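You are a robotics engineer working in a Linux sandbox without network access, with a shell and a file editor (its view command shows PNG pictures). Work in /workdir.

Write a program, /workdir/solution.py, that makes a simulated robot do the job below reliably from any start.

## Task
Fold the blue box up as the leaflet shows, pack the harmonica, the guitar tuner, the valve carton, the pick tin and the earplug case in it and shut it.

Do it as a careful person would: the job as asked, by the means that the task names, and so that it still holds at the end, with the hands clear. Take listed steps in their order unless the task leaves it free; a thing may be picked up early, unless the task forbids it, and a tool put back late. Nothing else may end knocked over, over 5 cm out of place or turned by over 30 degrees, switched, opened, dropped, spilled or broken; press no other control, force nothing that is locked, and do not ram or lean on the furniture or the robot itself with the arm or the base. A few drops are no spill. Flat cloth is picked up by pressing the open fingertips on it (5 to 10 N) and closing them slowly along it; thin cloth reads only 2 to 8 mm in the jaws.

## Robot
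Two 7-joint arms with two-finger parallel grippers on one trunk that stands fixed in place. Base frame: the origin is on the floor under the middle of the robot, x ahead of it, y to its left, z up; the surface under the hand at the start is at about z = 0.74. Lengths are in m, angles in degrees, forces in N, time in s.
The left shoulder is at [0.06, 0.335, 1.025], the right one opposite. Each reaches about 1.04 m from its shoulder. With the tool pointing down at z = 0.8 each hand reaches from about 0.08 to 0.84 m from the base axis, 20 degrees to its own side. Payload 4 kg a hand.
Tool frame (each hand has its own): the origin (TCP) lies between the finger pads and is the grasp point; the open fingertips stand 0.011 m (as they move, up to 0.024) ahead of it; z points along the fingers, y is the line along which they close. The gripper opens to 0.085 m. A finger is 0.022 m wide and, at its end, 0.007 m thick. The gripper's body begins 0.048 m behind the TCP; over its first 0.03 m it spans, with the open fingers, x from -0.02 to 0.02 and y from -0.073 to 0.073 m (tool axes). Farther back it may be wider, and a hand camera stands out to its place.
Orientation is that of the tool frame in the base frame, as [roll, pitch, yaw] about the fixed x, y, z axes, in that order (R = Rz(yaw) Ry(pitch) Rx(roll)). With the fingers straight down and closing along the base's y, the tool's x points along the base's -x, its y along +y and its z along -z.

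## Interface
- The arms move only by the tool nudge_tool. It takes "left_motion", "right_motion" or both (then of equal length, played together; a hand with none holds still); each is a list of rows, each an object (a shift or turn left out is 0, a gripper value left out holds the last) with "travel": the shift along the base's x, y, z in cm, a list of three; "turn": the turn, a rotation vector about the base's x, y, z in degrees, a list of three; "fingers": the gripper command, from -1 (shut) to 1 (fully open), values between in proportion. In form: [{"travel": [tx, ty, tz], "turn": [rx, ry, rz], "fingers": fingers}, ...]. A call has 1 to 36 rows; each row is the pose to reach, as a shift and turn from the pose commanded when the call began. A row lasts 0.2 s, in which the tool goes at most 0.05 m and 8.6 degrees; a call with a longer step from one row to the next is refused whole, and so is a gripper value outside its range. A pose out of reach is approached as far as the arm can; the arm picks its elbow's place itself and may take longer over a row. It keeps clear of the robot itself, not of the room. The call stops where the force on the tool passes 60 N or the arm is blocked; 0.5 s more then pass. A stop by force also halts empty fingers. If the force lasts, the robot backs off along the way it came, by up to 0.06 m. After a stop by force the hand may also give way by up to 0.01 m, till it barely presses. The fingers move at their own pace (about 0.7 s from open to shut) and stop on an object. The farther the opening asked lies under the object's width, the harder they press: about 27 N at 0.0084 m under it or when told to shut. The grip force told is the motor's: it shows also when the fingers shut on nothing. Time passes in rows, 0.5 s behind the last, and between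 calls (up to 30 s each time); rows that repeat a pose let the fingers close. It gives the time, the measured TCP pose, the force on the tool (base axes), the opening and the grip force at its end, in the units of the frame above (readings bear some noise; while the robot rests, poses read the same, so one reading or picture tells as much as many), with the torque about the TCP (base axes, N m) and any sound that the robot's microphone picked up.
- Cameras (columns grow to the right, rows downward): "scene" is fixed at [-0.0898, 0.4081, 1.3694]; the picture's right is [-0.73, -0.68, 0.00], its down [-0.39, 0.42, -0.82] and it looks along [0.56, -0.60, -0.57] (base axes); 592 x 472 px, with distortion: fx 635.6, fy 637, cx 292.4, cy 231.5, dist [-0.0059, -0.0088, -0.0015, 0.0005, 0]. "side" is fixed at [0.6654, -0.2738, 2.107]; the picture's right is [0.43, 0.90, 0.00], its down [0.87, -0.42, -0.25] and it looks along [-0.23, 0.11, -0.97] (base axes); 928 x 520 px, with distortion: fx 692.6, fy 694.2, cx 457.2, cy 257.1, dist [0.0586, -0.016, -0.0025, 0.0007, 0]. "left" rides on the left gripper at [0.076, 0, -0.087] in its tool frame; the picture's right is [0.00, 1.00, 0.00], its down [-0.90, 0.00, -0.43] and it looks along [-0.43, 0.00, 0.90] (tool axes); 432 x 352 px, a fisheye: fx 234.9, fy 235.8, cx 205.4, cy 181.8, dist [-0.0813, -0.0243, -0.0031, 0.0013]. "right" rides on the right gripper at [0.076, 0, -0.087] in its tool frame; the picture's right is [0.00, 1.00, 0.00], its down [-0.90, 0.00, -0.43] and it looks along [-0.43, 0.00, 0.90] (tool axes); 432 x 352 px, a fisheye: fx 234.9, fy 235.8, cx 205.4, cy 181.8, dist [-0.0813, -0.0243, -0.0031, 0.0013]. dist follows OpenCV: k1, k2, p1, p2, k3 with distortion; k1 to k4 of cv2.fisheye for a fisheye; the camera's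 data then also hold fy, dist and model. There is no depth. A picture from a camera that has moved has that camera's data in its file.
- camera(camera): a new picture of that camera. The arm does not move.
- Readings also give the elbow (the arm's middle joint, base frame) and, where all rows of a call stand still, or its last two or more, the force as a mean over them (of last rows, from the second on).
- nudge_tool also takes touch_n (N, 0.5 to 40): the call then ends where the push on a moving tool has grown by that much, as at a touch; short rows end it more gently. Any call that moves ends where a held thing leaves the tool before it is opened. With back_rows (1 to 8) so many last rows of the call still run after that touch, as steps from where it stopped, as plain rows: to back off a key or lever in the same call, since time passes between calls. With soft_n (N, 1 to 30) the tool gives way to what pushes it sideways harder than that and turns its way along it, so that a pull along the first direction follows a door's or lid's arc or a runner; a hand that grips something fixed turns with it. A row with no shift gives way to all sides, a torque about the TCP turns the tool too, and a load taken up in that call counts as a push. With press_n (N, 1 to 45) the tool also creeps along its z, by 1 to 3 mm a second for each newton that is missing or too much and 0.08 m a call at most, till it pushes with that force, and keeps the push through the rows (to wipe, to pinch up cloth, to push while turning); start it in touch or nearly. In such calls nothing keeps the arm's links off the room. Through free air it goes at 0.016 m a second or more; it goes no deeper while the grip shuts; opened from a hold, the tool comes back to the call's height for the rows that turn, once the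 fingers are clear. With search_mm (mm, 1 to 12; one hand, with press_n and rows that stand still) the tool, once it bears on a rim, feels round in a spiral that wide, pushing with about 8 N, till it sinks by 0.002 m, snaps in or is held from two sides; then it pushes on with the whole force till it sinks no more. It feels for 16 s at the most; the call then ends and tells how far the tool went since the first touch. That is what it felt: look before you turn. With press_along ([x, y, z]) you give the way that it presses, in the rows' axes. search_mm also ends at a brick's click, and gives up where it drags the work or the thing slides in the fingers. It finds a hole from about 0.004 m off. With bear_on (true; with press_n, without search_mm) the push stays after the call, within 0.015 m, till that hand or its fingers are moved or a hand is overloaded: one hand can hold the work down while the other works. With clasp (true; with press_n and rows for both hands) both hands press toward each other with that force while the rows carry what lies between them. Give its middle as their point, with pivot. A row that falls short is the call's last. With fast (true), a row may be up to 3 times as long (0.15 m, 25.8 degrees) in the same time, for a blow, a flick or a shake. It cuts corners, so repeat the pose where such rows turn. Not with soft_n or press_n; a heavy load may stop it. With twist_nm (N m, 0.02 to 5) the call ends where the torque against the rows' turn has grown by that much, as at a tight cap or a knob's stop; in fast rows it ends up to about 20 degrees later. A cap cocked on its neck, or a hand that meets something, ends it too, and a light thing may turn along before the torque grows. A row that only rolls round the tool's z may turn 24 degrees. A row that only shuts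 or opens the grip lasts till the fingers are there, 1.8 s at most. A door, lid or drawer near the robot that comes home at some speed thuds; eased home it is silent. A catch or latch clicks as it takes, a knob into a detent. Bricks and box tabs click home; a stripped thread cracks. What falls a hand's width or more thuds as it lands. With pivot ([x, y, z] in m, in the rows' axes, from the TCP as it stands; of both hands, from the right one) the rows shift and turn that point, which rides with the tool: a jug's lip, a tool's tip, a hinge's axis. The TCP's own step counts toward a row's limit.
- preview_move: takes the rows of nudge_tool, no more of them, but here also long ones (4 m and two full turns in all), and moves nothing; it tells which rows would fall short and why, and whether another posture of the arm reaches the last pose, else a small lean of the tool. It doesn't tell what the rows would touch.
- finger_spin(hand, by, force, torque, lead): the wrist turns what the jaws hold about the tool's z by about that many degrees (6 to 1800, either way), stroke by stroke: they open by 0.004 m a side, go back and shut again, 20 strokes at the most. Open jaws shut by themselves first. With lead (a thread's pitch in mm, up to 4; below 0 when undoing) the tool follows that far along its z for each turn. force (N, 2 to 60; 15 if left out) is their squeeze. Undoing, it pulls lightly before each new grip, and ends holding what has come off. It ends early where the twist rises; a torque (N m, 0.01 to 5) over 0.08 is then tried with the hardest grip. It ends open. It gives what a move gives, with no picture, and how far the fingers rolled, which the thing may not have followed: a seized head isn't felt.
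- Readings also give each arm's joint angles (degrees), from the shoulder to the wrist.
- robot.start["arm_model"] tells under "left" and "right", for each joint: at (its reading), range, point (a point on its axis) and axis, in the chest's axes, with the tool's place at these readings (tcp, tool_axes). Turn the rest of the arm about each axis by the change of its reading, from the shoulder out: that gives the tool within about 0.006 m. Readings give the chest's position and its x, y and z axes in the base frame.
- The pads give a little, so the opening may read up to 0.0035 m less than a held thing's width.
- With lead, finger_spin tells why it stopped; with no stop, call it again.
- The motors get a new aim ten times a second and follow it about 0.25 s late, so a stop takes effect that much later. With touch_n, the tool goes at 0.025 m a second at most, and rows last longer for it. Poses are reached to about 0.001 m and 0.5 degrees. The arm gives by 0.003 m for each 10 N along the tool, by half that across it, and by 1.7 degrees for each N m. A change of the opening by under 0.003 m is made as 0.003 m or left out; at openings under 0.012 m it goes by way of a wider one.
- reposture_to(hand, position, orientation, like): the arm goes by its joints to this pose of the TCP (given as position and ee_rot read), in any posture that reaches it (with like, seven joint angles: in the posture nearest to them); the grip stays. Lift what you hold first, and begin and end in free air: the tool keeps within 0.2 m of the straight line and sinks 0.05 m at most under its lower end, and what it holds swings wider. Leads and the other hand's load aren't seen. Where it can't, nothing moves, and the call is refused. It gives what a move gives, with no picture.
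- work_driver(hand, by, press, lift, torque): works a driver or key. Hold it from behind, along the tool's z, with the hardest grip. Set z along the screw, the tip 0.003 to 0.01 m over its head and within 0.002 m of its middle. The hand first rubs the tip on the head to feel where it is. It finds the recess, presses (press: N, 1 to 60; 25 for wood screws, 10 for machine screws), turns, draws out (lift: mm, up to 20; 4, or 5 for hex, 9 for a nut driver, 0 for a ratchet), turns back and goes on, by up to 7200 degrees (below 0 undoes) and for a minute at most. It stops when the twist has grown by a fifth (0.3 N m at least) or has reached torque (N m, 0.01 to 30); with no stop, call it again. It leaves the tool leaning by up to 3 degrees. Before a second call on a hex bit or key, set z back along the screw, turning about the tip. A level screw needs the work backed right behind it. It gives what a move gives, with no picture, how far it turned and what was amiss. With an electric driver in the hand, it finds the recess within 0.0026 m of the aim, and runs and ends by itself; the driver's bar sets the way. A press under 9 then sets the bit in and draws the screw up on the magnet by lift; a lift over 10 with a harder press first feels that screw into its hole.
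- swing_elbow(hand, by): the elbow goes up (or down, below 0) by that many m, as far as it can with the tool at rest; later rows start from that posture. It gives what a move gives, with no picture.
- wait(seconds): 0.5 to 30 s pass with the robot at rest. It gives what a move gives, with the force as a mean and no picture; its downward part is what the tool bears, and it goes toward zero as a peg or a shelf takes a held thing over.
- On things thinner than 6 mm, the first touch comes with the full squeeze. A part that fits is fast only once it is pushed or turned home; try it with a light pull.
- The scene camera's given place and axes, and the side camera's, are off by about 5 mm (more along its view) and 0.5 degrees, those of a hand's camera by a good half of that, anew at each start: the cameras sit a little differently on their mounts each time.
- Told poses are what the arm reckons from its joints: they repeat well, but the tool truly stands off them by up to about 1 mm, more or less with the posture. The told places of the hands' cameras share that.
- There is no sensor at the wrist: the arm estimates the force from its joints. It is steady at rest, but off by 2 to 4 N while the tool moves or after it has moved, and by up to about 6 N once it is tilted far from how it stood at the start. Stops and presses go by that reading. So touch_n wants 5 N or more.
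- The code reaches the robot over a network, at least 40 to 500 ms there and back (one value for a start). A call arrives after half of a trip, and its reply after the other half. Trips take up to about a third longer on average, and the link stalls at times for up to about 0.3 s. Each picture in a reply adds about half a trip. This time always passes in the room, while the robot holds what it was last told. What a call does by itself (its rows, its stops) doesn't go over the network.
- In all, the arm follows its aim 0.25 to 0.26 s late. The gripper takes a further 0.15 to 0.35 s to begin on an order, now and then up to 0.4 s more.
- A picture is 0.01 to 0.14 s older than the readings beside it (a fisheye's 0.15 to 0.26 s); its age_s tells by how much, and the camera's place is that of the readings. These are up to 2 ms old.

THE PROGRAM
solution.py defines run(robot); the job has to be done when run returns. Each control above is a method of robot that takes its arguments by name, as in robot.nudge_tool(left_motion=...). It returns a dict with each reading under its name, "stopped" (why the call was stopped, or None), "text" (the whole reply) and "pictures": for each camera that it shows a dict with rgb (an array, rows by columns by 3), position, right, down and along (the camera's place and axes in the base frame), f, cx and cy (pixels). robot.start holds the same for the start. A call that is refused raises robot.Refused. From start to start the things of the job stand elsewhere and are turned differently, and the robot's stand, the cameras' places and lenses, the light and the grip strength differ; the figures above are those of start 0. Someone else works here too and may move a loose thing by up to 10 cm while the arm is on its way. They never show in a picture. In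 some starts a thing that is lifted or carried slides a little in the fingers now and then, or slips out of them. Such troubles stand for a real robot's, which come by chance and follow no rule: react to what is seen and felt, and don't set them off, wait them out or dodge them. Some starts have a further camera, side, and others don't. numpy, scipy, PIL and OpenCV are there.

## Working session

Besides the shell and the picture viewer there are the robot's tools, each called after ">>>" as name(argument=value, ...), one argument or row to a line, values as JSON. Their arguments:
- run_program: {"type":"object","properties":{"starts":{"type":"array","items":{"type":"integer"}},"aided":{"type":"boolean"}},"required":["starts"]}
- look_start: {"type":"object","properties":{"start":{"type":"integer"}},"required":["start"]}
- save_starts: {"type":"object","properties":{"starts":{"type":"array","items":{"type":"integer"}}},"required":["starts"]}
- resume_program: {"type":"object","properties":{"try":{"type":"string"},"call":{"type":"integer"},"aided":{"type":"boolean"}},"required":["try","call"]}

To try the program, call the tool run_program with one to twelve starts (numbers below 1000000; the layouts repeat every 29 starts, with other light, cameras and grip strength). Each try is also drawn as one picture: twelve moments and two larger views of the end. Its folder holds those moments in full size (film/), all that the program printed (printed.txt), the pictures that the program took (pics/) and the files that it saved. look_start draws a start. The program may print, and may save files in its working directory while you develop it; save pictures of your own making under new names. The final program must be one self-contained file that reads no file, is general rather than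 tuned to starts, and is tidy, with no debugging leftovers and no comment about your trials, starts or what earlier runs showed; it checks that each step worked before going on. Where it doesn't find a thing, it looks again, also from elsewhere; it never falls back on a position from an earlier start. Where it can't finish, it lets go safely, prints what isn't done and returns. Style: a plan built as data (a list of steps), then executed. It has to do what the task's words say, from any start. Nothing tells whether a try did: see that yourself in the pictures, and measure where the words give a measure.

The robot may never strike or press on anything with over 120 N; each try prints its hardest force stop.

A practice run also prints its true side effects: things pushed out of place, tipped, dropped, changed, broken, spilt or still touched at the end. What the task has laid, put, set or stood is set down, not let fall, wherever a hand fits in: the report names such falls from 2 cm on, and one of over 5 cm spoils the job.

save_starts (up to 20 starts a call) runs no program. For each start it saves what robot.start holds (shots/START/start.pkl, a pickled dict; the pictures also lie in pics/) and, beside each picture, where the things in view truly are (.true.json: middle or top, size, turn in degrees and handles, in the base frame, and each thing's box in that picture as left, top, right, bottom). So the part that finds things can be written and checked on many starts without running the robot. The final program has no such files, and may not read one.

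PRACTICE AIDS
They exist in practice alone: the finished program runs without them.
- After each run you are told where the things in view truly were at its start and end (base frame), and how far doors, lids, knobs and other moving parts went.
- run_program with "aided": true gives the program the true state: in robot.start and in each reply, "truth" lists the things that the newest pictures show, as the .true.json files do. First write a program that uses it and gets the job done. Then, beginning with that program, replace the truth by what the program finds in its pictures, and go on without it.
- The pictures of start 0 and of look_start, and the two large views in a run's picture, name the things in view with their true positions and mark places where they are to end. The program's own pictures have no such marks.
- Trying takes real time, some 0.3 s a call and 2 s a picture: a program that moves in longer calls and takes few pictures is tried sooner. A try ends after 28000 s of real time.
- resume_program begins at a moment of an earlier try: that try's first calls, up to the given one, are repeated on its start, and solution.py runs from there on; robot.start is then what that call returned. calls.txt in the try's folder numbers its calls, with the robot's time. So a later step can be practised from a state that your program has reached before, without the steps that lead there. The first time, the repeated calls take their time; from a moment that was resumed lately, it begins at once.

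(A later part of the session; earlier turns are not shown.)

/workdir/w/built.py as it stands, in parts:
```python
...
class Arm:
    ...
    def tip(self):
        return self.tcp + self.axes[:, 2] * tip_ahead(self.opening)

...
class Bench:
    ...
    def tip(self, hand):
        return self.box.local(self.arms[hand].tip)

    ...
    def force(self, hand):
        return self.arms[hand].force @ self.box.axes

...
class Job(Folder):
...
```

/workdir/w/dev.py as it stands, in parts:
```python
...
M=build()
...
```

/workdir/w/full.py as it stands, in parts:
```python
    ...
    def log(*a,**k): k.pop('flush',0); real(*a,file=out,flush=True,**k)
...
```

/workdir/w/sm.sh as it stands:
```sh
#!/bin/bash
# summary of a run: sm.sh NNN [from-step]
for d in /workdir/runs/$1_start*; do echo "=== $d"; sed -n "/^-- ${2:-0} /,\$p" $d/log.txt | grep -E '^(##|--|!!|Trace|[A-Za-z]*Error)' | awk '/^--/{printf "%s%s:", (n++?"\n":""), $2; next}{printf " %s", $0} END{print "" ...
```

>>> run_program(
  starts=[1,45,14],
  aided=true,
)

```text
start 1: the program ran to its end; ended at 713 s after 308 calls; force stops 1, the hardest at 60 N; side effects: none; picture: runs/048_start1/film.png
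truly, at the start (base frame, m): blue box middle [0.434, -0.176, 0.741], turned -176.0 degrees; harmonica middle [0.406, 0.305, 0.749], turned 7.0 degrees; blue box inside top [0.434, -0.178, 0.743], turned -176.0 degrees; guitar tuner middle [0.484, 0.14, 0.748], turned -130.0 degrees; valve carton middle [0.27, 0.057, 0.752], turned -149.0 degrees; pick tin middle [0.391, 0.123, 0.749], turned -12.0 degrees; earplug case middle [0.267, 0.257, 0.749], turned -154.0 degrees; orange t-shirt middle [0.615, 0.445, 0.778], its own corners (two of the hem, then the upper outer ends) [[0.603, 0.426, 0.745], [0.612, 0.477, 0.746], [0.585, 0.533, 0.745], [0.676, 0.395, 0.745]], the middle of its top edge [0.608, 0.47, 0.813], 18% lying open; card tray middle [0.615, 0.455, 0.762], turned -90.0 degrees; blue box front wall middle [0.426, -0.068, 0.741], turned to -0.0 degrees (shut 90.0, open 0.0); blue box wall top middle [0.424, -0.038, 0.741], turned to -0.0 degrees (shut 90.0, open 0.0); folded orange t-shirt middle [0.363, 0.49, 0.771], turned -89.0 degrees; blue box inner wall middle [0.422, -0.009, 0.741], turned to -0.0 degrees (shut 90.0, open 0.0); blue box left front ear middle [0.549, -0.06, 0.741], turned to -0.0 degrees (shut 90.0, open 0.0); blue box left side middle [0.557, -0.167, 0.741], turned to 0.0 degrees (shut 90.0, open 0.0); folded orange t-shirt middle [0.373, 0.495, 0.75], turned -91.0 degrees
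truly, at the end (base frame, m): blue box middle [0.435, -0.146, 0.741], turned 179.0 degrees; harmonica middle [0.406, 0.305, 0.749], turned 7.0 degrees; blue box inside top [0.435, -0.148, 0.743], turned 179.0 degrees; guitar tuner middle [0.484, 0.14, 0.748], turned -130.0 degrees; valve carton middle [0.27, 0.057, 0.752], turned -149.0 degrees; pick tin middle [0.391, 0.123, 0.749], turned -12.0 degrees; earplug case middle [0.267, 0.257, 0.749], turned -154.0 degrees; blue box wall top middle [0.436, -0.032, 0.787], turned to 30.9 degrees (shut 90.0, open 0.0); blue box inner wall middle [0.436, -0.057, 0.795], turned to 86.2 degrees (shut 90.0, open 0.0); blue box right back ear middle [0.366, -0.225, 0.769], turned to 87.6 degrees (shut 90.0, open 0.0); blue box left back ear middle [0.502, -0.226, 0.769], turned to 88.5 degrees (shut 90.0, open 0.0); blue box front wall middle [0.436, -0.048, 0.763], turned to 52.2 degrees (shut 90.0, open 0.0); blue box right side middle [0.337, -0.145, 0.768], turned to 87.1 degrees (shut 90.0, open 0.0); blue box right front ear middle [0.367, -0.066, 0.769], turned to 87.2 degrees (shut 90.0, open 0.0); blue box back wall middle [0.434, -0.254, 0.742], turned to 0.1 degrees (shut 90.0, open 0.0); blue box left side middle [0.532, -0.147, 0.768], turned to 87.9 degrees (shut 90.0, open 0.0)
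truly, parts that move: blue box front wall turns from 90 (shut) to 0 (open) degrees: -0 at the start, -0.1 to 90.6 on the way, 52.2 at the end; blue box wall top turns from 90 (shut) to 0 (open) degrees: -0 at the start, -0 to 61 on the way, 30.9 at the end; blue box inner wall turns from 90 (shut) to 0 (open) degrees: -0 at the start, -0 to 154.6 on the way, 86.2 at the end; blue box left front ear turns from 90 (shut) to 0 (open) degrees: -0 at the start, -27.9 to 146.2 on the way, 86.7 at the end; blue box left side turns from 90 (shut) to 0 (open) degrees: 0 at the start, 0 to 146.6 on the way, 87.9 at the end; blue box right front ear turns from 90 (shut) to 0 (open) degrees: -0 at the start, -24 to 148.4 on the way, 87.2 at the end; blue box right side turns from 90 (shut) to 0 (open) degrees: 0 at the start, 0 to 144.8 on the way, 87.1 at the end; blue box back wall turns from 90 (shut) to 0 (open) degrees: -0 at the start, -0.4 to 0.2 on the way, 0.1 at the end
NOT DONE 13 roll the inner wall in and lock it ['the front wall stands at 59 degrees', 'the wall top stands at 32 degrees']

start 45: the program ran to its end; ended at 738 s after 308 calls; force stops 0; side effects: none; picture: runs/048_start45/film.png
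truly, at the start (base frame, m): blue box middle [0.452, -0.141, 0.741], turned 175.0 degrees; harmonica middle [0.365, 0.084, 0.749], turned -163.0 degrees; blue box inside top [0.452, -0.143, 0.743], turned 175.0 degrees; guitar tuner middle [0.367, 0.184, 0.748], turned 153.0 degrees; valve carton middle [0.613, 0.078, 0.752], turned -66.0 degrees; pick tin middle [0.542, 0.18, 0.749], turned 6.0 degrees; earplug case middle [0.411, 0.296, 0.749], turned -144.0 degrees; blue box left side middle [0.575, -0.153, 0.741], turned to 0.0 degrees (shut 90.0, open 0.0); box leaflet middle [0.718, -0.233, 0.873], turned -90.0 degrees; blue box left back ear middle [0.564, -0.26, 0.741], turned to 0.0 degrees (shut 90.0, open 0.0); blue box left front ear middle [0.585, -0.046, 0.741], turned to -0.0 degrees (shut 90.0, open 0.0); blue box back wall middle [0.442, -0.249, 0.741], turned to -0.0 degrees (shut 90.0, open 0.0); blue box front wall middle [0.463, -0.034, 0.741], turned to -0.0 degrees (shut 90.0, open 0.0); blue box wall top middle [0.466, -0.004, 0.741], turned to -0.0 degrees (shut 90.0, open 0.0); blue box inner wall middle [0.468, 0.025, 0.741], turned to -0.0 degrees (shut 90.0, open 0.0); blue box right side middle [0.33, -0.13, 0.741], turned to 0.0 degrees (shut 90.0, open 0.0)
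truly, at the end (base frame, m): blue box middle [0.412, -0.181, 0.741], turned -179.0 degrees; harmonica middle [0.303, 0.091, 0.749], turned -164.0 degrees; blue box inside top [0.412, -0.183, 0.743], turned -179.0 degrees; guitar tuner middle [0.367, 0.184, 0.748], turned 153.0 degrees; valve carton middle [0.613, 0.078, 0.752], turned -66.0 degrees; pick tin middle [0.542, 0.18, 0.749], turned 6.0 degrees; earplug case middle [0.411, 0.296, 0.749], turned -144.0 degrees; blue box wall top middle [0.411, -0.067, 0.787], turned to 31.3 degrees (shut 90.0, open 0.0); blue box inner wall middle [0.411, -0.092, 0.795], turned to 86.1 degrees (shut 90.0, open 0.0); blue box right back ear middle [0.345, -0.26, 0.769], turned to 90.1 degrees (shut 90.0, open 0.0); blue box left back ear middle [0.481, -0.259, 0.769], turned to 88.5 degrees (shut 90.0, open 0.0); blue box front wall middle [0.411, -0.083, 0.763], turned to 52.2 degrees (shut 90.0, open 0.0); blue box right side middle [0.315, -0.182, 0.768], turned to 88.3 degrees (shut 90.0, open 0.0); blue box right front ear middle [0.344, -0.103, 0.769], turned to 88.1 degrees (shut 90.0, open 0.0); blue box back wall middle [0.413, -0.289, 0.742], turned to 0.1 degrees (shut 90.0, open 0.0); blue box left side middle [0.51, -0.18, 0.768], turned to 88.1 degrees (shut 90.0, open 0.0)
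truly, parts that move: blue box left side turns from 90 (shut) to 0 (open) degrees: 0 at the start, 0 to 146.5 on the way, 88.1 at the end; blue box left back ear turns from 90 (shut) to 0 (open) degrees: 0 at the start, -27.9 to 151.5 on the way, 88.5 at the end; blue box left front ear turns from 90 (shut) to 0 (open) degrees: -0 at the start, -27.9 to 148.3 on the way, 87.2 at the end; blue box back wall turns from 90 (shut) to 0 (open) degrees: -0 at the start, -6.4 to 0.2 on the way, 0.1 at the end; blue box front wall turns from 90 (shut) to 0 (open) degrees: -0 at the start, -0.1 to 90.6 on the way, 52.2 at the end; blue box wall top turns from 90 (shut) to 0 (open) degrees: -0 at the start, -0 to 60.8 on the way, 31.3 at the end; blue box inner wall turns from 90 (shut) to 0 (open) degrees: -0 at the start, -0 to 154.6 on the way, 86.1 at the end; blue box right side turns from 90 (shut) to 0 (open) degrees: 0 at the start, 0 to 147.2 on the way, 88.3 at the end
NOT DONE 13 roll the inner wall in and lock it ['the front wall stands at 54 degrees', 'the wall top stands at 32 degrees']

start 14: the program ran to its end; ended at 689 s after 274 calls; force stops 0; side effects: none; picture: runs/048_start14/film.png
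truly, at the start (base frame, m): blue box middle [0.398, -0.215, 0.741], turned -155.0 degrees; harmonica middle [0.313, 0.054, 0.749], turned 176.0 degrees; blue box inside top [0.399, -0.217, 0.743], turned -155.0 degrees; guitar tuner middle [0.578, 0.118, 0.748], turned -63.0 degrees; valve carton middle [0.429, 0.05, 0.752], turned 146.0 degrees; pick tin middle [0.517, 0.024, 0.749], turned 87.0 degrees; earplug case middle [0.384, 0.274, 0.749], turned -109.0 degrees; orange t-shirt middle [0.615, 0.394, 0.778], its own corners (two of the hem, then the upper outer ends) [[0.603, 0.375, 0.745], [0.612, 0.427, 0.746], [0.586, 0.483, 0.745], [0.676, 0.345, 0.745]], the middle of its top edge [0.608, 0.42, 0.813], 18% lying open; blue box left side middle [0.51, -0.163, 0.741], turned to 0.0 degrees (shut 90.0, open 0.0); blue box front wall middle [0.352, -0.117, 0.741], turned to -0.0 degrees (shut 90.0, open 0.0); card tray middle [0.615, 0.405, 0.762], turned -90.0 degrees; blue box left front ear middle [0.464, -0.066, 0.741], turned to -0.0 degrees (shut 90.0, open 0.0); folded orange t-shirt middle [0.363, 0.44, 0.771], turned -89.0 degrees; blue box wall top middle [0.34, -0.09, 0.741], turned to -0.0 degrees (shut 90.0, open 0.0); blue box inner wall middle [0.327, -0.063, 0.741], turned to -0.0 degrees (shut 90.0, open 0.0); blue box back wall middle [0.444, -0.313, 0.741], turned to -0.0 degrees (shut 90.0, open 0.0)
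truly, at the end (base frame, m): blue box middle [0.349, -0.127, 0.742], turned -170.0 degrees; harmonica middle [0.313, 0.054, 0.749], turned 176.0 degrees; blue box inside top [0.349, -0.129, 0.743], turned -170.0 degrees; guitar tuner middle [0.578, 0.118, 0.748], turned -63.0 degrees; valve carton middle [0.429, 0.05, 0.752], turned 146.0 degrees; pick tin middle [0.517, 0.024, 0.749], turned 87.0 degrees; earplug case middle [0.384, 0.274, 0.749], turned -109.0 degrees; blue box left back ear middle [0.433, -0.2, 0.769], turned to 72.6 degrees (shut 90.0, open 0.0); blue box back wall middle [0.369, -0.233, 0.742], turned to -0.0 degrees (shut 90.0, open 0.0); blue box inner wall middle [0.333, -0.039, 0.795], turned to 87.9 degrees (shut 90.0, open 0.0); blue box wall top middle [0.329, -0.014, 0.787], turned to 30.2 degrees (shut 90.0, open 0.0); blue box lid middle [0.387, -0.335, 0.741], turned to 0.0 degrees (shut 90.0, open 0.0); blue box right back ear middle [0.295, -0.214, 0.769], turned to 94.8 degrees (shut 90.0, open 0.0); blue box left lid wing middle [0.498, -0.318, 0.742], turned to 0.2 degrees (shut 90.0, open 0.0); blue box front wall middle [0.332, -0.031, 0.763], turned to 52.2 degrees (shut 90.0, open 0.0); blue box left side middle [0.445, -0.109, 0.768], turned to 88.2 degrees (shut 90.0, open 0.0)
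truly, parts that move: blue box left side turns from 90 (shut) to 0 (open) degrees: 0 at the start, 0 to 146.7 on the way, 88.2 at the end; blue box front wall turns from 90 (shut) to 0 (open) degrees: -0 at the start, -0.1 to 90.5 on the way, 52.2 at the end; blue box left front ear turns from 90 (shut) to 0 (open) degrees: -0 at the start, -27.9 to 147.6 on the way, 89.4 at the end; blue box wall top turns from 90 (shut) to 0 (open) degrees: -0 at the start, -0 to 60.6 on the way, 30.2 at the end; blue box inner wall turns from 90 (shut) to 0 (open) degrees: -0 at the start, -0 to 153.2 on the way, 87.9 at the end; blue box back wall turns from 90 (shut) to 0 (open) degrees: -0 at the start, -0.3 to 0.8 on the way, -0 at the end; blue box left back ear turns from 90 (shut) to 0 (open) degrees: 0 at the start, -27.9 to 151.9 on the way, 72.6 at the end; blue box left lid wing turns from 90 (shut) to 0 (open) degrees: 0 at the start, 0 to 0.2 on the way, 0.2 at the end
EXC 13 roll the inner wall in and lock it Failed('the left hand was stopped: stopped in row 7 (left hand): the held thing left the tool; the commanded pose is now the measured one')
```

```bash
cd /workdir; w/sm.sh 048 1 420; sed -n '/^-- 11/,$p' runs/048_start1/log.txt | grep -E '^(--|!!|[0-9]+ +[LR]\[)' | sed 's/ELB[-0-9.]*//; s/ [lr]be=[0-9]*//g' | cut -c1-190 | head -52
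```

```text
=== /workdir/runs/048_start1
1: box(435,-174,184) err(0.6,-1.0,-0.1) out 0.08 0.08 ns86/86
2: box(417,-138,180) err(0.5,-1.4,-0.1) out 0.08 0.08 ns86/86
3: box(416,-138,179) err(0.4,-1.1,-0.1) out 0.11 0.11 ns86/86 fs88/88
4: box(415,-138,179) err(-0.2,-1.3,-0.3) out 0.12 0.10 ns85/86 fs82/80 fbe88/90
5: !! Failed: the right hand was stopped: stopped in row 13 (left hand): the force on the tool passed its limit at 60 N (the readings are from after the stop); the commanded pose is now the measured one box(425,-116,184) err(0.1,-1.4,-0.1) out 0.11 0.08 ns86/86 fs80/80 fbe88/89 nbe63/63 box(424,-116,184) err(0.7,-1.4,-0.1) out 0.12 0.08 ns82/81 fs80/80 fbe88/89 nbe88/88
6: box(425,-116,184) err(0.4,-1.2,-0.2) out 0.08 0.07 ns81/81 fs81/81 fbe88/89 nbe88/88 ffe88/87
7: box(425,-116,184) err(0.2,-1.3,-0.3) out 0.09 0.06 ns82/82 fs81/81 fbe88/89 nbe88/88 ffe87/87 nfe89/88
8: box(418,-138,180) err(0.2,-1.0,-0.2) out 0.09 0.06 ns86/87 fs81/81 fbe88/89 nbe88/88 ffe87/87 nfe89/88
9: box(418,-138,180) err(0.3,-1.3,-0.0) out 0.09 0.06 ns87/87 fs81/81 fbe88/89 nbe88/88 ffe87/87 nfe89/88
10: box(418,-138,180) err(0.5,-1.4,-0.0) out 0.10 0.06 ns87/87 fs88/88 fbe89/89 nbe88/88 ffe87/87 nfe89/88
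11: box(417,-138,180) err(0.6,-0.5,0.0) out 0.12 0.08 ns88/87 fs88/88 fbe89/89 nbe88/88 ffe86/86 nfe89/88 iw97/92
12: box(417,-139,180) err(0.7,-1.1,-0.2) out 0.07 0.11 ns88/87 fs88/88 fbe89/89 nbe88/88 ffe86/87 nfe88/88 iw97/92 fw38/36
13: box(424,-141,179) err(1.1,-1.6,0.1) out 0.07 0.09 ns88/87 fs88/88 fbe89/89 nbe88/88 ffe86/87 nfe88/87 iw88/86 fw55/52 wt31/31 box(428,-141,179) err(1.2,-1.2,-0.0) out 0.08 0.07 ns88/87 fs88/88 fbe88/89 nbe88/88 ffe86/87 nfe88/87 iw96/86 fw55/52 wt24/31 box(434,-142,179) err(1.1,-3.8,0.1) out 0.11 0.13 ns88/87 fs87/88 fbe87/88 nbe86/88 ffe86/87 nfe88/87 iw91/86 fw59/52 wt32/31
=== /workdir/runs/048_start14
1: box(400,-213,205) err(-0.1,-0.6,0.2) out 0.08 0.08 ns86/86
2: box(370,-212,189) err(-0.6,-0.9,0.3) out 0.08 0.08 ns86/86
3: box(368,-213,189) err(-0.6,-1.0,0.1) out 0.10 0.10 ns86/86 fs88/88
4: box(367,-213,188) err(-0.9,-1.1,0.3) out 0.10 0.10 ns85/86 fs83/82 fbe87/90
5: box(379,-197,199) err(-0.9,-0.8,-0.1) out 0.11 0.08 ns86/86 fs82/82 fbe87/90 nbe1/2 box(380,-191,203) err(3.3,0.8,-1.6) out 0.18 0.25 ns83/77 fs79/82 fbe86/90 nbe94/96
6: box(382,-189,204) err(0.0,-0.3,0.2) out 0.10 0.09 ns79/77 fs81/83 fbe87/90 nbe94/96 ffe82/87
7: box(383,-189,204) err(-0.7,-0.6,0.1) out 0.08 0.07 ns81/81 fs83/83 fbe88/90 nbe94/96 ffe85/87 nfe87/87
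8: box(370,-212,189) err(-1.1,-0.3,0.1) out 0.09 0.07 ns86/87 fs83/83 fbe88/90 nbe94/96 ffe86/87 nfe87/87
9: box(370,-212,189) err(-0.9,-0.6,0.2) out 0.09 0.06 ns87/87 fs83/83 fbe88/90 nbe94/96 ffe87/87 nfe87/87
10: box(370,-211,189) err(-1.1,-0.9,0.2) out 0.09 0.07 ns87/87 fs89/88 fbe88/90 nbe94/96 ffe87/87 nfe87/87
11: box(370,-213,189) err(-0.8,0.2,0.1) out 0.10 0.07 ns87/87 fs89/88 fbe88/90 nbe95/96 ffe86/87 nfe86/87 iw97/91
12: box(369,-213,189) err(-0.1,-0.4,0.4) out 0.06 0.09 ns87/86 fs88/88 fbe88/90 nbe94/96 ffe86/87 nfe85/87 iw99/92 fw45/44
13: box(370,-214,190) err(-0.4,-0.2,0.2) out 0.06 0.07 ns88/87 fs88/88 fbe88/89 nbe94/95 ffe86/87 nfe85/87 iw94/86 fw53/52 wt25/31 box(370,-214,190) err(-5.3,89.4,-0.4) out 0.06 0.07 ns88/88 fs88/88 fbe88/73 nbe94/95 ffe86/89 nfe85/89 iw94/88 fw53/52 wt25/30 Traceback (most recent call last):
=== /workdir/runs/048_start45
1: box(455,-140,174) err(-0.3,-1.3,0.1) out 0.09 0.08 ns88/88
2: box(401,-172,180) err(-0.6,-1.4,-0.1) out 0.09 0.08 ns88/88
3: box(400,-173,180) err(-0.9,-1.0,-0.0) out 0.11 0.11 ns88/88 fs88/88
4: box(400,-173,179) err(-1.2,-1.4,-0.1) out 0.11 0.10 ns87/88 fs83/82 fbe88/90
5: box(418,-154,192) err(-1.0,-1.0,0.2) out 0.11 0.08 ns88/88 fs82/82 fbe88/89 nbe8/9 box(421,-151,194) err(-0.7,-1.1,0.0) out 0.10 0.08 ns82/80 fs81/82 fbe88/89 nbe90/91
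6: box(421,-151,195) err(-0.6,-1.2,0.0) out 0.08 0.06 ns80/80 fs82/82 fbe88/89 nbe90/91 ffe88/87
7: box(421,-150,194) err(-1.0,-1.3,-0.1) out 0.08 0.06 ns83/83 fs83/82 fbe88/89 nbe90/91 ffe88/87 nfe88/88
8: box(401,-172,180) err(-1.1,-1.1,-0.1) out 0.09 0.06 ns88/89 fs83/82 fbe88/89 nbe90/91 ffe88/87 nfe88/88
9: box(401,-172,180) err(-0.7,-1.1,-0.1) out 0.09 0.05 ns89/89 fs83/82 fbe88/89 nbe91/91 ffe88/87 nfe88/88
10: box(401,-172,180) err(-0.7,-1.2,-0.1) out 0.09 0.05 ns89/88 fs89/88 fbe88/89 nbe90/91 ffe88/87 nfe88/88
11: box(401,-173,180) err(-0.7,-0.3,-0.0) out 0.13 0.06 ns89/88 fs88/88 fbe89/89 nbe91/91 ffe87/87 nfe87/88 iw96/92
12: box(400,-173,180) err(-0.1,-0.3,0.1) out 0.08 0.10 ns90/88 fs88/88 fbe89/89 nbe91/91 ffe87/87 nfe87/88 iw97/93 fw36/35
13: box(406,-175,180) err(-0.6,-1.1,0.1) out 0.06 0.06 ns90/89 fs88/88 fbe88/89 nbe90/90 ffe87/87 nfe87/88 iw88/87 fw54/52 wt32/32 box(409,-178,180) err(-0.4,-1.0,0.1) out 0.06 0.07 ns90/88 fs88/88 fbe88/89 nbe90/90 ffe87/87 nfe87/88 iw88/86 fw54/52 wt31/32 box(413,-180,181) err(-0.4,-1.1,0.1) out 0.06 0.07 ns89/88 fs88/88 fbe88/88 nbe89/90 ffe87/87 nfe87/88 iw88/86 fw54/52 wt32/31
-- 11 crease the inner wall
183  R[ 0.2 29.3 12.8] F[ 3 -1 -3] box[-0.3  1.4]0 lfe=87 ls=88 rfe=88 rs=87
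184  L[  -0.9 -210.3    7.3] F[0 0 2] box[-0.3  1.4]0 ls=88 rfe=88 rs=87
185  R[ 0.  29.7  2.7] F[ 1  2 36] box[-0.3  1.4]0 ls=88 rfe=88 rs=87
186  L[   0.1 -209.6    2.1] F[0 1 1] box[-0.3  1.4]0 ls=88 rfe=88 rs=87
187  L[   0.3 -202.5   -0.7] F[  1 -14   8] box[-0.3  1.4]0 ls=88 rfe=88 rs=87
188  L[   0.  -175.8   46.2] F[ 1 -8  8] box[-0.3  1.4]0 iw=46 lfe=86 ls=88 rs=87 wt=16
189  L[  -0.8 -207.    44.4] F[0 1 0] box[-0.3  1.4]0 iw=18 ls=88 rfe=88 rs=87 wt=2
190  L[   0.  -207.8    0.2] F[0 1 1] box[-0.3  1.4]0 iw=18 ls=88 rfe=88 rs=87 wt=2
191  L[  -1.4 -175.4   24.7] F[ 0 -4  4] box[-0.3  1.4]0 fw=3 iw=45 lfe=86 ls=88 rs=87 wt=14
192  L[  -1.5 -157.6   13.7] F[ 2 -2  6] box[-0.3  1.4]0 iw=69 lfe=86 ls=88 rs=87 wt=14
193  L[  -1.6 -153.2   14.2] F[  2 -10   9] box[-0.3  1.4]0 iw=75 lfe=86 rfe=88 rs=87 wt=14
194  L[  -1.6 -149.4   20.6] F[  1 -10   3] box[-0.3  1.4]0 fw=6 iw=80 lfe=86 rfe=88 rs=87 wt=16
195  L[  -1.4 -143.3   23.4] F[  0 -10   4] box[-0.3  1.4]0 fw=10 iw=100 lfe=86 rfe=88 rs=87 wt=16
196  L[  -1.7 -135.2   18.3] F[-1 -5  3] box[-0.3  1.4]0 fw=1 iw=124 lfe=86 rfe=88 rs=87 wt=14
197  L[  -1.9 -130.2    7.8] F[0 0 5] box[-0.3  1.4]0 iw=154 lfe=86 rfe=88 rs=87 wt=12
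199  L[  -0.  -162.4   19.4] F[ 0  0 -1] box[-0.3  1.4]0 iw=92 ls=88 rfe=88 rs=87 wt=5
200  L[   9.4 -209.1  199. ] F[ 2 -1  0] box[-0.3  1.4]0 lfe=86 ls=88 rfe=88 rs=87
201  R[ 10.2  69.7 220.1] F[0 0 0] box[-0.3  1.4]0 iw=92 lfe=86 rfe=88 rs=87 wt=5
-- 12 fold up the front wall
206  R[ 0.9 29.7 12.4] F[ 3 -3 -1] box[-0.7  0.5]-0 lfe=86 ls=88 rfe=88 rs=87
207  L[  -0.4 -164.8    7. ] F[0 1 0] box[-0.7  0.5]-0 iw=92 lfe=86 ls=88 rs=87 wt=5
208  R[ 0.5 30.   2.5] F[-1  1 35] box[-0.7  0.5]-0 iw=92 lfe=86 ls=88 rs=87 wt=5
209  L[  -0.3 -157.6    1.6] F[1 1 1] box[-0.7  0.5]-0 iw=92 lfe=86 rfe=88 rs=87 wt=5
210  L[  -0.6 -153.4   -0.9] F[  0 -15  10] box[-0.7  0.5]-0 iw=92 lfe=86 rfe=88 rs=87 wt=4
211  L[  -0.5 -149.5   17.9] F[  2 -18   3] box[-0.7  0.5]-0 fw=18 iw=98 lfe=86 rfe=88 rs=87 wt=6
212  L[  -0.6 -135.3   40.6] F[  3 -17  12] box[-0.7  1.5]-0 fw=43 iw=93 lfe=86 rfe=88 rs=87 wt=6
213  L[  -1.  -101.1   58.4] F[ 7 -7 32] box[-0.7  1.5]-0 fw=81 iw=93 lfe=89 rfe=89 rs=87 wt=5
215  L[  -0.  -149.6   28.7] F[0 1 1] box[-0.7  1.5]-0 fw=36 iw=93 lfe=87 rfe=88 rs=87 wt=4
216  L[   9.4 -209.1  198.4] F[ 2  1 -1] box[-0.7  1.5]-0 fw=36 iw=93 lfe=87 ls=88 rfe=88 rs=87
217  R[ 10.3  69.7 219.8] F[ 0 -2  0] box[-0.7  1.5]-0 fw=36 iw=92 lfe=87 rfe=88 rs=87 wt=4
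-- 13 roll the inner wall in and lock it
222  R[ 0.3 29.7 12.2] F[ 2  1 -2] box[-0.8  1.4]0 fw=36 iw=92 lfe=87 ls=88 rfe=88 rs=87
223  L[  -0.2 -122.8   71.6] F[1 1 0] w85.3 box[-0.8  1.4]0 fw=36 iw=92 lfe=87 rfe=88 rs=87 wt=4
224  R[ 0.6 30.1  2.8] F[ 1  0 38] box[-0.8  1.4]0 fw=36 iw=92 lfe=87 rfe=88 rs=87 wt=4
225  L[ -0.3 -97.8  46.5] F[ 2  1 -1] w85.3 box[-0.8  1.4]0 fw=36 iw=92 lfe=87 rfe=88 rs=87 wt=4
226  L[ -0.6 -53.   68.5] F[ 1 -2  0] w85.3 box[-0.8  1.4]0 fw=87 iw=92 lfe=89 rfe=89 rs=87 wt=4
227  L[ -0.3 -64.2  50. ] F[ 2 -1 -2] w44.3 box[-0.8  1.4]0 fw=88 iw=92 lfe=89 rfe=89 rs=87 wt=4
228  L[ -0.1 -63.3  45.8] F[ 2 -2 -1] w38.9 box[-0.8  1.4]0 fw=90 iw=98 lfe=90 rfe=90 rs=87 wt=5
229  L[ -0.3 -64.2  40.6] F[1 0 3] w36.3 box[-0.8  1.4]0 fw=90 iw=111 lfe=90 rfe=90 rs=87 wt=6
230  L[ -0.8 -69.8  33.2] F[ 1 -4  6] w27.9 box[-0.8  1.4]0 fw=90 iw=132 lfe=90 rfe=90 rs=87 wt=9
231  L[ -0.9 -72.6  32.6] F[ 3 -3 15] w24.8 box[-0.8  1.4]0 fw=90 iw=132 lfe=90 rfe=90 rs=87 wt=17
232  L[ -1.5 -74.1  29.3] F[ 2  4 10] w16.4 box[-0.8  0.4]0 fw=90 iw=129 lfe=90 rfe=90 rs=88 wt=32
234  R[-74.9 -74.4  78.2] F[ 4 22  9] box[-6.8 -5.7]2/tilt4 fw=90 iw=120 lfe=90 ls=88 rfe=90 rs=88 wt=59
235  L[ -3.8 -86.3  24.8] F[  3 -21  11] w9.2 R[-75.5 -75.6  76.7] F[ 1 21 10] box[-6.8 -6.7]2/tilt4 fw=90 iw=120 lfe=90 ls=88 rfe=90 rs=88 wt=59
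236  L[ -5.5 -83.3  24.5] F[  3 -17  12] w9.2 R[-72.1 -77.4  65.4] F[ 3 18 -2] box[-7.8 -3.7]2/tilt4 fw=90 iw=120 lfe=90 ls=88 rfe=90 rs=88 wt=60
237  L[ -5.7 -83.2  24.4] F[  3 -18  15] w9.2 R[-72.9 -77.1  64.2] F[ 3 20  3] box[-8.8 -3.7]2/tilt4 fw=90 iw=120 lfe=90 ls=88 rfe=90 rs=88 wt=60
238  L[ -5.7 -83.3  24.2] F[  3 -17  19] w9.2 R[-73.6 -76.4  60.4] F[-1 16  7] box[-8.8 -3.7]2/tilt3 fw=90 iw=120 lfe=90 ls=88 rfe=90 rs=88 wt=60
239  L[ -5.6 -83.4  24.1] F[  3 -18  23] w9.2 R[-73.5 -76.5  59.8] F[-1 18 12] box[-7.8 -3.7]2/tilt3 fw=90 iw=120 lfe=90 ls=88 rfe=90 rs=88 wt=60
240  L[ -5.8 -83.7  24.1] F[  3 -18  26] w9.2 R[-74.7 -76.6  54.9] F[-3 16 12] box[-7.8 -3.7]2/tilt2 fw=90 iw=119 lfe=90 ls=88 rfe=90 rs=88 wt=60
241  L[ -5.7 -83.3  23. ] F[  3 -19  28] w9.2 R[-74.7 -76.   53.2] F[-3 18 16] box[-7.8 -3.7]2/tilt2 fw=90 iw=119 lfe=90 ls=88 rfe=90 rs=88 wt=60
243  R[-39.1  38.7 119.3] F[ 3 -3 -1] box[-6.9  4.3]0/tilt1 fw=90 iw=119 lfe=90 ls=88 rfe=90 rs=88 wt=60
```

```bash
cd /workdir; grep '^==' runs/048_start1/log.txt | cut -c1-40 | tr '\n' ';'; echo; for s in 1 45; do sed -n '/^-- 5/,/^-- 6/p' runs/048_start$s/log.txt | grep -E '^(--|!!|[0-9]+ +[LR]\[)' | cut -c1-190 | head -8; done
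cat > solution.py <<'E'
import sys; sys.path.insert(0,'/workdir/w')
import full
from dev import *
def hook(s,j,log):
    go=M.Job.go
    def slow(self,hand,path,step=45.0):
        if len(path)==11:
            for w in np.linspace(0,10,31):
                k=int(min(w,9.999)); p=path[k][0]+(path[k+1][0]-path[k][0])*(w-k)
                go(self,hand,[(p,)],step); log('   L',self.tip('left'),self.force('left'),'aim',p)
                if abs(w-1)<.01 or abs(w-2)<.01: s.r.camera(camera='scene'); s.r.camera(camera='left')
        else: go(self,hand,path,step)
    M.Job.go=slow
def run(robot): full.run(robot,stop=5,hook=hook)
E
```

```text
== 0: call 36 t=83 wall=89 ;== 1: call 57 t=149 wall=181 rbe=-10 rfe;== 2: call 67 t=170 wall=206 rbe=-10 rfe;== 3: call 86 t=235 wall=284 lbe=-13 ls=;== 4: call 98 t=266 wall=315 lbe=90 ls=8;== 5: call 126 t=324 wall=371 lbe=89 ls=;== 6: call 138 t=356 wall=411 lbe=89 lfe;== 7: call 150 t=388 wall=460 lbe=89 lfe;== 8: call 160 t=408 wall=482 lbe=89 lfe;== 9: call 171 t=434 wall=524 lbe=89 lfe;== 10: call 182 t=464 wall=567 lbe=89 lf;== 11: call 205 t=511 wall=652 iw=92 lbe;== 12: call 221 t=546 wall=709 fw=36 iw=;== 13: call 308 t=712 wall=970 fw=52 iw=;
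-- 5 turn in the near back ear
99  R[131.4 125.1   8.4] F[ 0 -2  0] box[-0.3  1.7]0 lbe=90 rbe=-10 rfe=-10 rs=86
100  L[ 24.7 -34.4  13.9] F[1 1 0] box[-0.3  1.7]0 ls=80 rbe=-10 rfe=-10 rs=86
101  L[ 24.6 -34.8   3.4] F[ 0 -1 37] box[-0.3  1.7]0 ls=80 rbe=-10 rfe=-10 rs=86
102  R[60.7 87.3 23.6] F[ 2  0 -1] box[ -8.9 -15.5]6 fw=1 ls=80 rbe=86 rfe=-10 rs=86 stopped in row 13 (left hand): the force on the tool passed its limit at 60 N (the readings are from afte
!! Failed: the right hand was stopped: stopped in row 13 (left hand): the force on the tool passed its limit at 60 N (the readings are from after the stop); the commanded pose is now the mea
103  L[   9.6 -210.2  198.8] F[ 1  0 -1] box[ -9.8 -19.5]5 lbe=89 ls=80 rbe=78 rfe=-10 rs=86
104  R[ 10.3  69.9 220.3] F[ 0 -2  0] box[ -9.8 -20.5]5 lbe=89 lfe=-13 rbe=63 rfe=-10 rs=86
-- 5 turn in the near back ear
97  R[130.8 125.3   8.6] F[1 1 2] box[1.  1.2]-0 lbe=90 rbe=-14 rfe=-14 rs=88
98  L[ 24.7 -33.8  13.2] F[ 0 -2  1] box[1.  1.2]-0 ls=82 rbe=-14 rfe=-14 rs=88
99  L[ 24.4 -33.8   4.5] F[ 0 -3 39] box[1.  1.2]-0 ls=82 rbe=-14 rfe=-14 rs=88
100  R[78.9 82.2 23.8] F[ 3 38  4] box[ -8.8 -19. ]8/tilt2 bw=-6 fw=2 ls=82 rbe=25 rfe=-14 rs=107
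102  R[ 61.8 107.   72.4] F[-1  1  1] box[-17.8 -18.1]13 fw=1 ls=82 rbe=9 rfe=-14 rs=88
103  L[   9.6 -208.8  199.4] F[ 1 -2  1] box[-17.8 -17.1]13 lbe=89 rbe=9 rfe=-14 rs=88
104  R[  9.9  70.  220.2] F[1 0 0] box[-17.8 -17.1]13 fw=1 lbe=89 lfe=-13 rbe=9 rfe=-14 rs=88
```

>>> resume_program(
  try="048_start1",
  call=98,
  aided=true,
)

```text
start 1: the program ran to its end; ended at 328 s after 52 calls; force stops 0; side effects: none; picture: runs/049_start1/film.png
truly, at the start (base frame, m): blue box middle [0.434, -0.176, 0.741], turned -176.0 degrees; harmonica middle [0.406, 0.305, 0.749], turned 7.0 degrees; blue box inside top [0.434, -0.178, 0.743], turned -176.0 degrees; guitar tuner middle [0.484, 0.14, 0.748], turned -130.0 degrees; valve carton middle [0.27, 0.057, 0.752], turned -149.0 degrees; pick tin middle [0.391, 0.123, 0.749], turned -12.0 degrees; earplug case middle [0.267, 0.257, 0.749], turned -154.0 degrees; orange t-shirt middle [0.615, 0.445, 0.778], its own corners (two of the hem, then the upper outer ends) [[0.603, 0.426, 0.745], [0.612, 0.477, 0.746], [0.585, 0.533, 0.745], [0.676, 0.395, 0.745]], the middle of its top edge [0.608, 0.47, 0.813], 18% lying open; card tray middle [0.615, 0.455, 0.762], turned -90.0 degrees; blue box front wall middle [0.426, -0.068, 0.741], turned to -0.0 degrees (shut 90.0, open 0.0); blue box wall top middle [0.424, -0.038, 0.741], turned to -0.0 degrees (shut 90.0, open 0.0); folded orange t-shirt middle [0.363, 0.49, 0.771], turned -89.0 degrees; blue box inner wall middle [0.422, -0.009, 0.741], turned to -0.0 degrees (shut 90.0, open 0.0); blue box left front ear middle [0.549, -0.06, 0.741], turned to -0.0 degrees (shut 90.0, open 0.0); blue box left side middle [0.557, -0.167,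 0.741], turned to 0.0 degrees (shut 90.0, open 0.0); folded orange t-shirt middle [0.373, 0.495, 0.75], turned -91.0 degrees
truly, at the end (base frame, m): blue box middle [0.422, -0.131, 0.741], turned -175.0 degrees; harmonica middle [0.406, 0.305, 0.749], turned 7.0 degrees; blue box inside top [0.422, -0.133, 0.743], turned -175.0 degrees; guitar tuner middle [0.484, 0.14, 0.748], turned -130.0 degrees; valve carton middle [0.27, 0.057, 0.752], turned -149.0 degrees; pick tin middle [0.391, 0.123, 0.749], turned -12.0 degrees; earplug case middle [0.267, 0.257, 0.749], turned -154.0 degrees; blue box right back ear middle [0.355, -0.212, 0.774], turned to 96.1 degrees (shut 90.0, open 0.0); blue box inner wall middle [0.408, 0.036, 0.743], turned to -0.0 degrees (shut 90.0, open 0.0); blue box left back ear middle [0.5, -0.204, 0.772], turned to 89.2 degrees (shut 90.0, open 0.0); blue box wall top middle [0.411, 0.007, 0.742], turned to -0.0 degrees (shut 90.0, open 0.0); blue box right side middle [0.32, -0.139, 0.767], turned to 77.1 degrees (shut 90.0, open 0.0); blue box right front ear middle [0.306, -0.033, 0.766], turned to -10.5 degrees (shut 90.0, open 0.0); blue box back wall middle [0.431, -0.239, 0.741], turned to 0.0 degrees (shut 90.0, open 0.0); blue box front wall middle [0.413, -0.023, 0.742], turned to 0.9 degrees (shut 90.0, open 0.0); blue box left side middle [0.523, -0.123, 0.768], turned to 80.5 degrees (shut 90.0, open 0.0)
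truly, parts that move: blue box front wall turns from 90 (shut) to 0 (open) degrees: -0 at the start, -0 to 2 on the way, 0.9 at the end; blue box wall top turns from 90 (shut) to 0 (open) degrees: -0 at the start, -0 to -0 on the way, -0 at the end; blue box inner wall turns from 90 (shut) to 0 (open) degrees: -0 at the start, -0 to -0 on the way, -0 at the end; blue box left front ear turns from 90 (shut) to 0 (open) degrees: -0 at the start, -27.9 to 0.1 on the way, -13.1 at the end; blue box left side turns from 90 (shut) to 0 (open) degrees: 0 at the start, 0 to 146.6 on the way, 80.5 at the end; blue box right front ear turns from 90 (shut) to 0 (open) degrees: -0 at the start, -24 to -0 on the way, -10.5 at the end; blue box right side turns from 90 (shut) to 0 (open) degrees: 0 at the start, 0 to 144.8 on the way, 77.1 at the end; blue box back wall turns from 90 (shut) to 0 (open) degrees: -0 at the start, -5.7 to 0.2 on the way, 0 at the end
done t=328 wall=105
```

```bash
cd /workdir; cut -c1-150 runs/049_start1/log.txt | paste - - | cut -c1-200 | head -40; ls runs/049_start1/pics runs/049_start1/film
```

```text
resumed after 4	-- 5 turn in the near back ear
99  R[131.3 125.3   8.9] F[ 1 -2 -1] box[-0.3  1.7]0 lbe=90 rbe=-10 rfe=-10 rs=86	100  L[ 24.4 -34.5  14. ] F[0 0 0] box[-0.3  1.7]0 ls=80 rbe=-10 rfe=-10 rs=86
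101  L[ 25.  -35.1   3.6] F[ 0  0 36] box[-0.3  1.7]0 ls=80 rbe=-10 rfe=-10 rs=86	102  R[109.1 125.4   8.9] F[ 2 -2  1] box[-0.3  1.7]0 ls=80 rbe=4 rfe=-10 rs=93
   L [ 25.  -35.1   3.6] [ 0.2 -0.6 36.9] aim [109.2 125.2   7.8]	103  R[104.9 126.    8.7] F[ 1 -4  2] box[-0.3  1.7]0 ls=80 rbe=7 rfe=-10 rs=95
   L [ 25.  -35.1   3.6] [ 0.2 -0.6 36.5] aim [105.4 125.9   7.8]	104  R[101.6 126.6   9.1] F[ 1 -3  0] box[-0.3  1.7]0 rbe=10 rfe=-10 rs=97
   L [ 25.  -35.1   3.6] [ 0.2 -0.6 36.7] aim [101.6 126.6   7.8]	105  R[ 98.8 127.6   8.5] F[ 2 -4  0] box[-0.3  1.7]0 rbe=12 rfe=-10 rs=98
   L [ 25.  -35.1   3.6] [ 0.1 -0.6 36.4] aim [ 97.8 127.2   7.8]	106  R[ 97.7 127.7   8.6] F[ 8 -4  0] box[-0.3  1.7]0 rbe=12 rfe=-10 rs=99
   L [ 25.  -35.1   3.6] [ 0.  -0.6 36.7] aim [ 93.7 126.9   7.8]	107  R[ 93.1 128.3   8.4] F[ 7 -1  1] box[-1.2 -0.3]1 rbe=12 rfe=-10 rs=99
   L [ 23.6 -35.4   3.5] [ 0.6 -0.5 36.8] aim [ 89.5 126.5   7.8]	108  R[ 91.1 128.3   8.8] F[11 -1  1] box[-2.2 -0.4]2 rbe=12 rfe=-10 rs=100
   L [ 23.1 -35.6   3.6] [-0.5 -1.2 37. ] aim [ 85.4 126.1   7.8]	109  R[ 86.5 127.5   9.1] F[8 1 1] box[-4.2 -1.4]2 bw=-1 lid=1 rbe=15 rfe=-10 rs=100
   L [ 22.6 -36.    3.7] [-1.8 -2.4 37.4] aim [ 81.5 124.3   8.5]	110  R[ 82.7 126.6   9.8] F[9 4 1] box[-4.2 -2.4]3 bw=-1 lid=1 rbe=16 rfe=-10 rs=101
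   L [ 22.1 -36.6   3.9] [-2.4 -2.9 37.4] aim [ 77.5 122.5   9.1]	111  R[ 79.4 125.1  10.8] F[9 7 2] box[-5.1 -3.4]4 bw=-2 lid=2 rbe=19 rfe=-10 rs=101
   L [ 21.7 -37.    3.8] [-2.6 -4.1 37.4] aim [ 73.6 120.7   9.8]	112  R[ 75.6 122.8  12.9] F[9 9 5] box[-6.1 -4.5]4/tilt1 bw=-2 fw=1 lid=2 rbe=22 rfe=-10 rs=100
   L [ 21.2 -37.6   4. ] [-3.2 -4.9 37.7] aim [ 70.6 117.5  11.6]	113  R[ 73.5 120.2  14.3] F[10  9  5] box[-7.1 -5.5]5 bw=-1 fw=1 lid=1 rbe=26 rfe=-10 rs=97
   L [ 20.9 -38.1   3.7] [-3.5 -5.6 37.1] aim [ 67.6 114.2  13.4]	114  R[ 71.  118.2  15.9] F[10  9  5] box[-7.1 -5.5]5/tilt1 bw=-2 fw=1 lid=2 rbe=30 rfe=-10 rs=97
   L [ 21.  -38.3   3.9] [-3.6 -5.9 37.8] aim [ 64.7 111.   15.2]	115  R[ 68.5 115.8  17.6] F[ 8 12  6] box[-7.1 -5.5]5/tilt1 bw=-3 fw=1 lid=2 rbe=36 rfe=-10 rs=97
   L [ 21.1 -38.4   4.1] [-3.5 -6.1 38.5] aim [ 62.7 107.   17. ]	116  R[ 66.9 113.5  19.4] F[ 8 17  3] box[-7.1 -5.5]5/tilt1 bw=-4 fw=1 lid=3 rbe=41 rfe=-10 rs=97
   L [ 21.1 -38.5   4.3] [-3.2 -6.7 38.9] aim [ 60.8 103.   18.8]	117  R[ 65.1 111.   20.8] F[ 9 20  4] box[-7.1 -6.5]5/tilt1 bw=-5 fw=2 ls=80 rbe=46 rfe=-10 rs=97
   L [ 20.9 -39.    4.5] [-3.  -7.3 39.3] aim [58.9 99.  20.6]	118  R[ 64.4 109.   21.6] F[ 7 23  3] box[-7.1 -6.5]5/tilt1 bw=-6 fw=2 ls=80 rbe=50 rfe=-10 rs=97
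   L [ 20.8 -39.4   4.5] [-3.2 -8.1 39.6] aim [58.3 94.7 21.1]	119  R[ 63.4 104.5  22.6] F[ 9 23  3] box[-8.1 -7.5]5/tilt1 bw=-6 fw=2 ls=80 rbe=57 rfe=-10 rs=95
   L [ 20.6 -40.5   4.6] [-4.  -9.3 40.1] aim [57.7 90.5 21.5]	120  R[59.5 94.3 22.6] F[ 3 13  0] box[-8.  -8.5]6 fw=1 ls=80 rbe=85 rfe=-10 rs=92
   L [ 20.2 -40.5   3.7] [-4.4 -8.4 38.7] aim [57.1 86.2 22. ]	121  R[59.5 91.  22.6] F[ 4 12 -1] box[-8.  -8.5]6 fw=1 ls=80 rbe=98 rfe=-10 rs=92
   L [ 20.2 -40.5   3.7] [-4.4 -8.3 38.7] aim [57.  83.6 22. ]	122  R[56.1 81.6 23.1] F[0 0 1] box[-8.  -8.5]6 fw=1 lbe=89 ls=80 rbe=121 rfe=-10 rs=92
   L [ 20.2 -40.5   3.7] [-4.2 -8.  38.6] aim [57. 81. 22.]	123  R[56.3 78.6 23.2] F[ 0 -2 -2] box[-8.  -8.5]6 fw=1 lbe=89 ls=80 rbe=124 rfe=-10 rs=88
   L [ 20.2 -40.5   3.7] [-4.3 -8.  38.7] aim [56.9 78.4 22. ]	124  R[56.2 75.9 23.1] F[ 1 -1  1] box[-8.  -8.5]6 fw=1 lbe=89 ls=80 rbe=127 rfe=-10 rs=85
   L [ 20.2 -40.4   3.7] [-4.3 -8.1 38.8] aim [57.  75.5 22. ]	125  R[56.3 72.4 22.9] F[ 1 -2  0] box[-8.  -8.5]6 fw=1 lbe=89 ls=80 rbe=132 rfe=-10 rs=84
   L [ 20.3 -40.4   3.7] [-4.2 -8.  38.8] aim [57.1 72.6 22. ]	126  R[56.5 69.7 23.4] F[ 1 -1  2] box[-8.  -8.5]6 fw=1 lbe=89 ls=80 rbe=134 rfe=-10 rs=83
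   L [ 20.3 -40.3   3.7] [-4.3 -7.9 38.6] aim [57.3 69.6 22. ]	127  R[57.3 66.8 23.2] F[ 2 -1  0] box[-8.1 -7.5]6 fw=1 lbe=89 ls=80 rbe=138 rfe=-10 rs=81
   L [ 20.3 -40.3   3.7] [-4.2 -7.8 38.7] aim [58.2 66.5 22. ]	128  R[58.8 63.8 23.3] F[-1 -1  1] box[-8.1 -7.5]6 fw=1 lbe=89 ls=80 rbe=144 rfe=-10 rs=80
   L [ 20.3 -40.3   3.7] [-4.1 -7.7 38.5] aim [59.1 63.5 22. ]	129  R[59.2 60.3 22.7] F[ 1 -1  0] box[-8.1 -7.5]6 fw=1 lbe=89 ls=80 rbe=148 rfe=-10 rs=80
   L [ 20.4 -40.2   3.7] [-4.1 -7.8 38.8] aim [60.1 60.4 22. ]	130  R[60.8 57.6 23.3] F[ 0 -2 -1] box[-8.1 -7.5]6 fw=1 lbe=89 ls=80 rbe=152 rfe=-10 rs=78
   L [ 20.4 -40.2   3.7] [-4.2 -7.5 38.4] aim [62.  57.4 22. ]	131  R[63.2 54.7 23.4] F[-1 -1  0] box[-8.1 -7.5]6 fw=1 lfe=-13 ls=80 rbe=157 rfe=-10 rs=77
   L [ 20.4 -40.1   3.7] [-4.2 -7.3 38.4] aim [63.9 54.5 22. ]	132  R[65.  51.3 22.6] F[ 0 -3 -1] box[-8.1 -7.5]6 fw=1 lfe=-13 ls=80 rbe=161 rfe=-10 rs=77
   L [ 20.5 -40.1   3.7] [-4.1 -7.6 38.6] aim [65.9 51.5 22. ]	133  box[-7.1 -7.5]6 fw=1 lfe=-13 ls=80 rbe=161 rfe=-10 rs=77
134  R[ 62.2 108.3  72.9] F[-1 -3  0] box[-7.1 -7.5]6 fw=1 ls=80 rbe=96 rfe=-10 rs=77	135  L[  10.3 -209.8  200.2] F[ 0  1 -1] box[-7.1 -7.5]6 lbe=89 ls=80 rbe=96 rfe=-10 rs=77
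136  R[  9.1  70.5 220.6] F[ 2 -2  0] box[-7.1 -7.5]6 fw=1 lbe=89 lfe=-13 rbe=96 rfe=-10 rs=77	137  box[-7.1 -7.5]6 fw=1 lbe=89 lfe=-13 rbe=96 rfe=-10 rs=77
139  box[-7.1 -7.5]6 fw=1 lbe=89 lfe=-13 rbe=96 rfe=-10 rs=77	141  L[  10.  -210.5  199.8] F[1 0 0] box[-1.4  1.7]0 fw=1 lbe=89 lfe=-13 rbe=96 rfe=-10 rs=77
142  R[  9.4  70.2 220.6] F[ 1 -1  0] box[-1.4  1.7]0 fw=1 lbe=89 ls=80 rbe=96 rfe=-10 rs=77	143  box[-1.4  1.7]0 fw=1 lbe=89 ls=80 rbe=96 rfe=-10 rs=77
145  box[-1.4  1.7]0 fw=1 lbe=89 ls=80 rbe=96 rfe=-10 rs=77	## box(421,-130,185) err(0.9,-1.2,-0.2) out 0.12 0.10 ns80/77 fs80/80 fbe88/89 nbe96/96
== 5: call 146 t=328 wall=105 fw=1 lbe=89 ls=80 rbe=96 rfe=-10 rs=77	
runs/049_start1/film:
00_0s.png
01_26s.png
02_47s.png
03_65s.png
04_84s.png
05_104s.png
06_136s.png
07_167s.png
08_221s.png
09_262s.png
10_281s.png
11_328s.png

runs/049_start1/pics:
125_right.json
125_right.png
134_scene.json
134_scene.png
135_left.json
135_left.png
139_scene.json
139_scene.png
140_left.json
140_left.png
172_left.json
172_left.png
174_right.json
174_right.png
178_left.json
178_left.png
180_right.json
180_right.png
```

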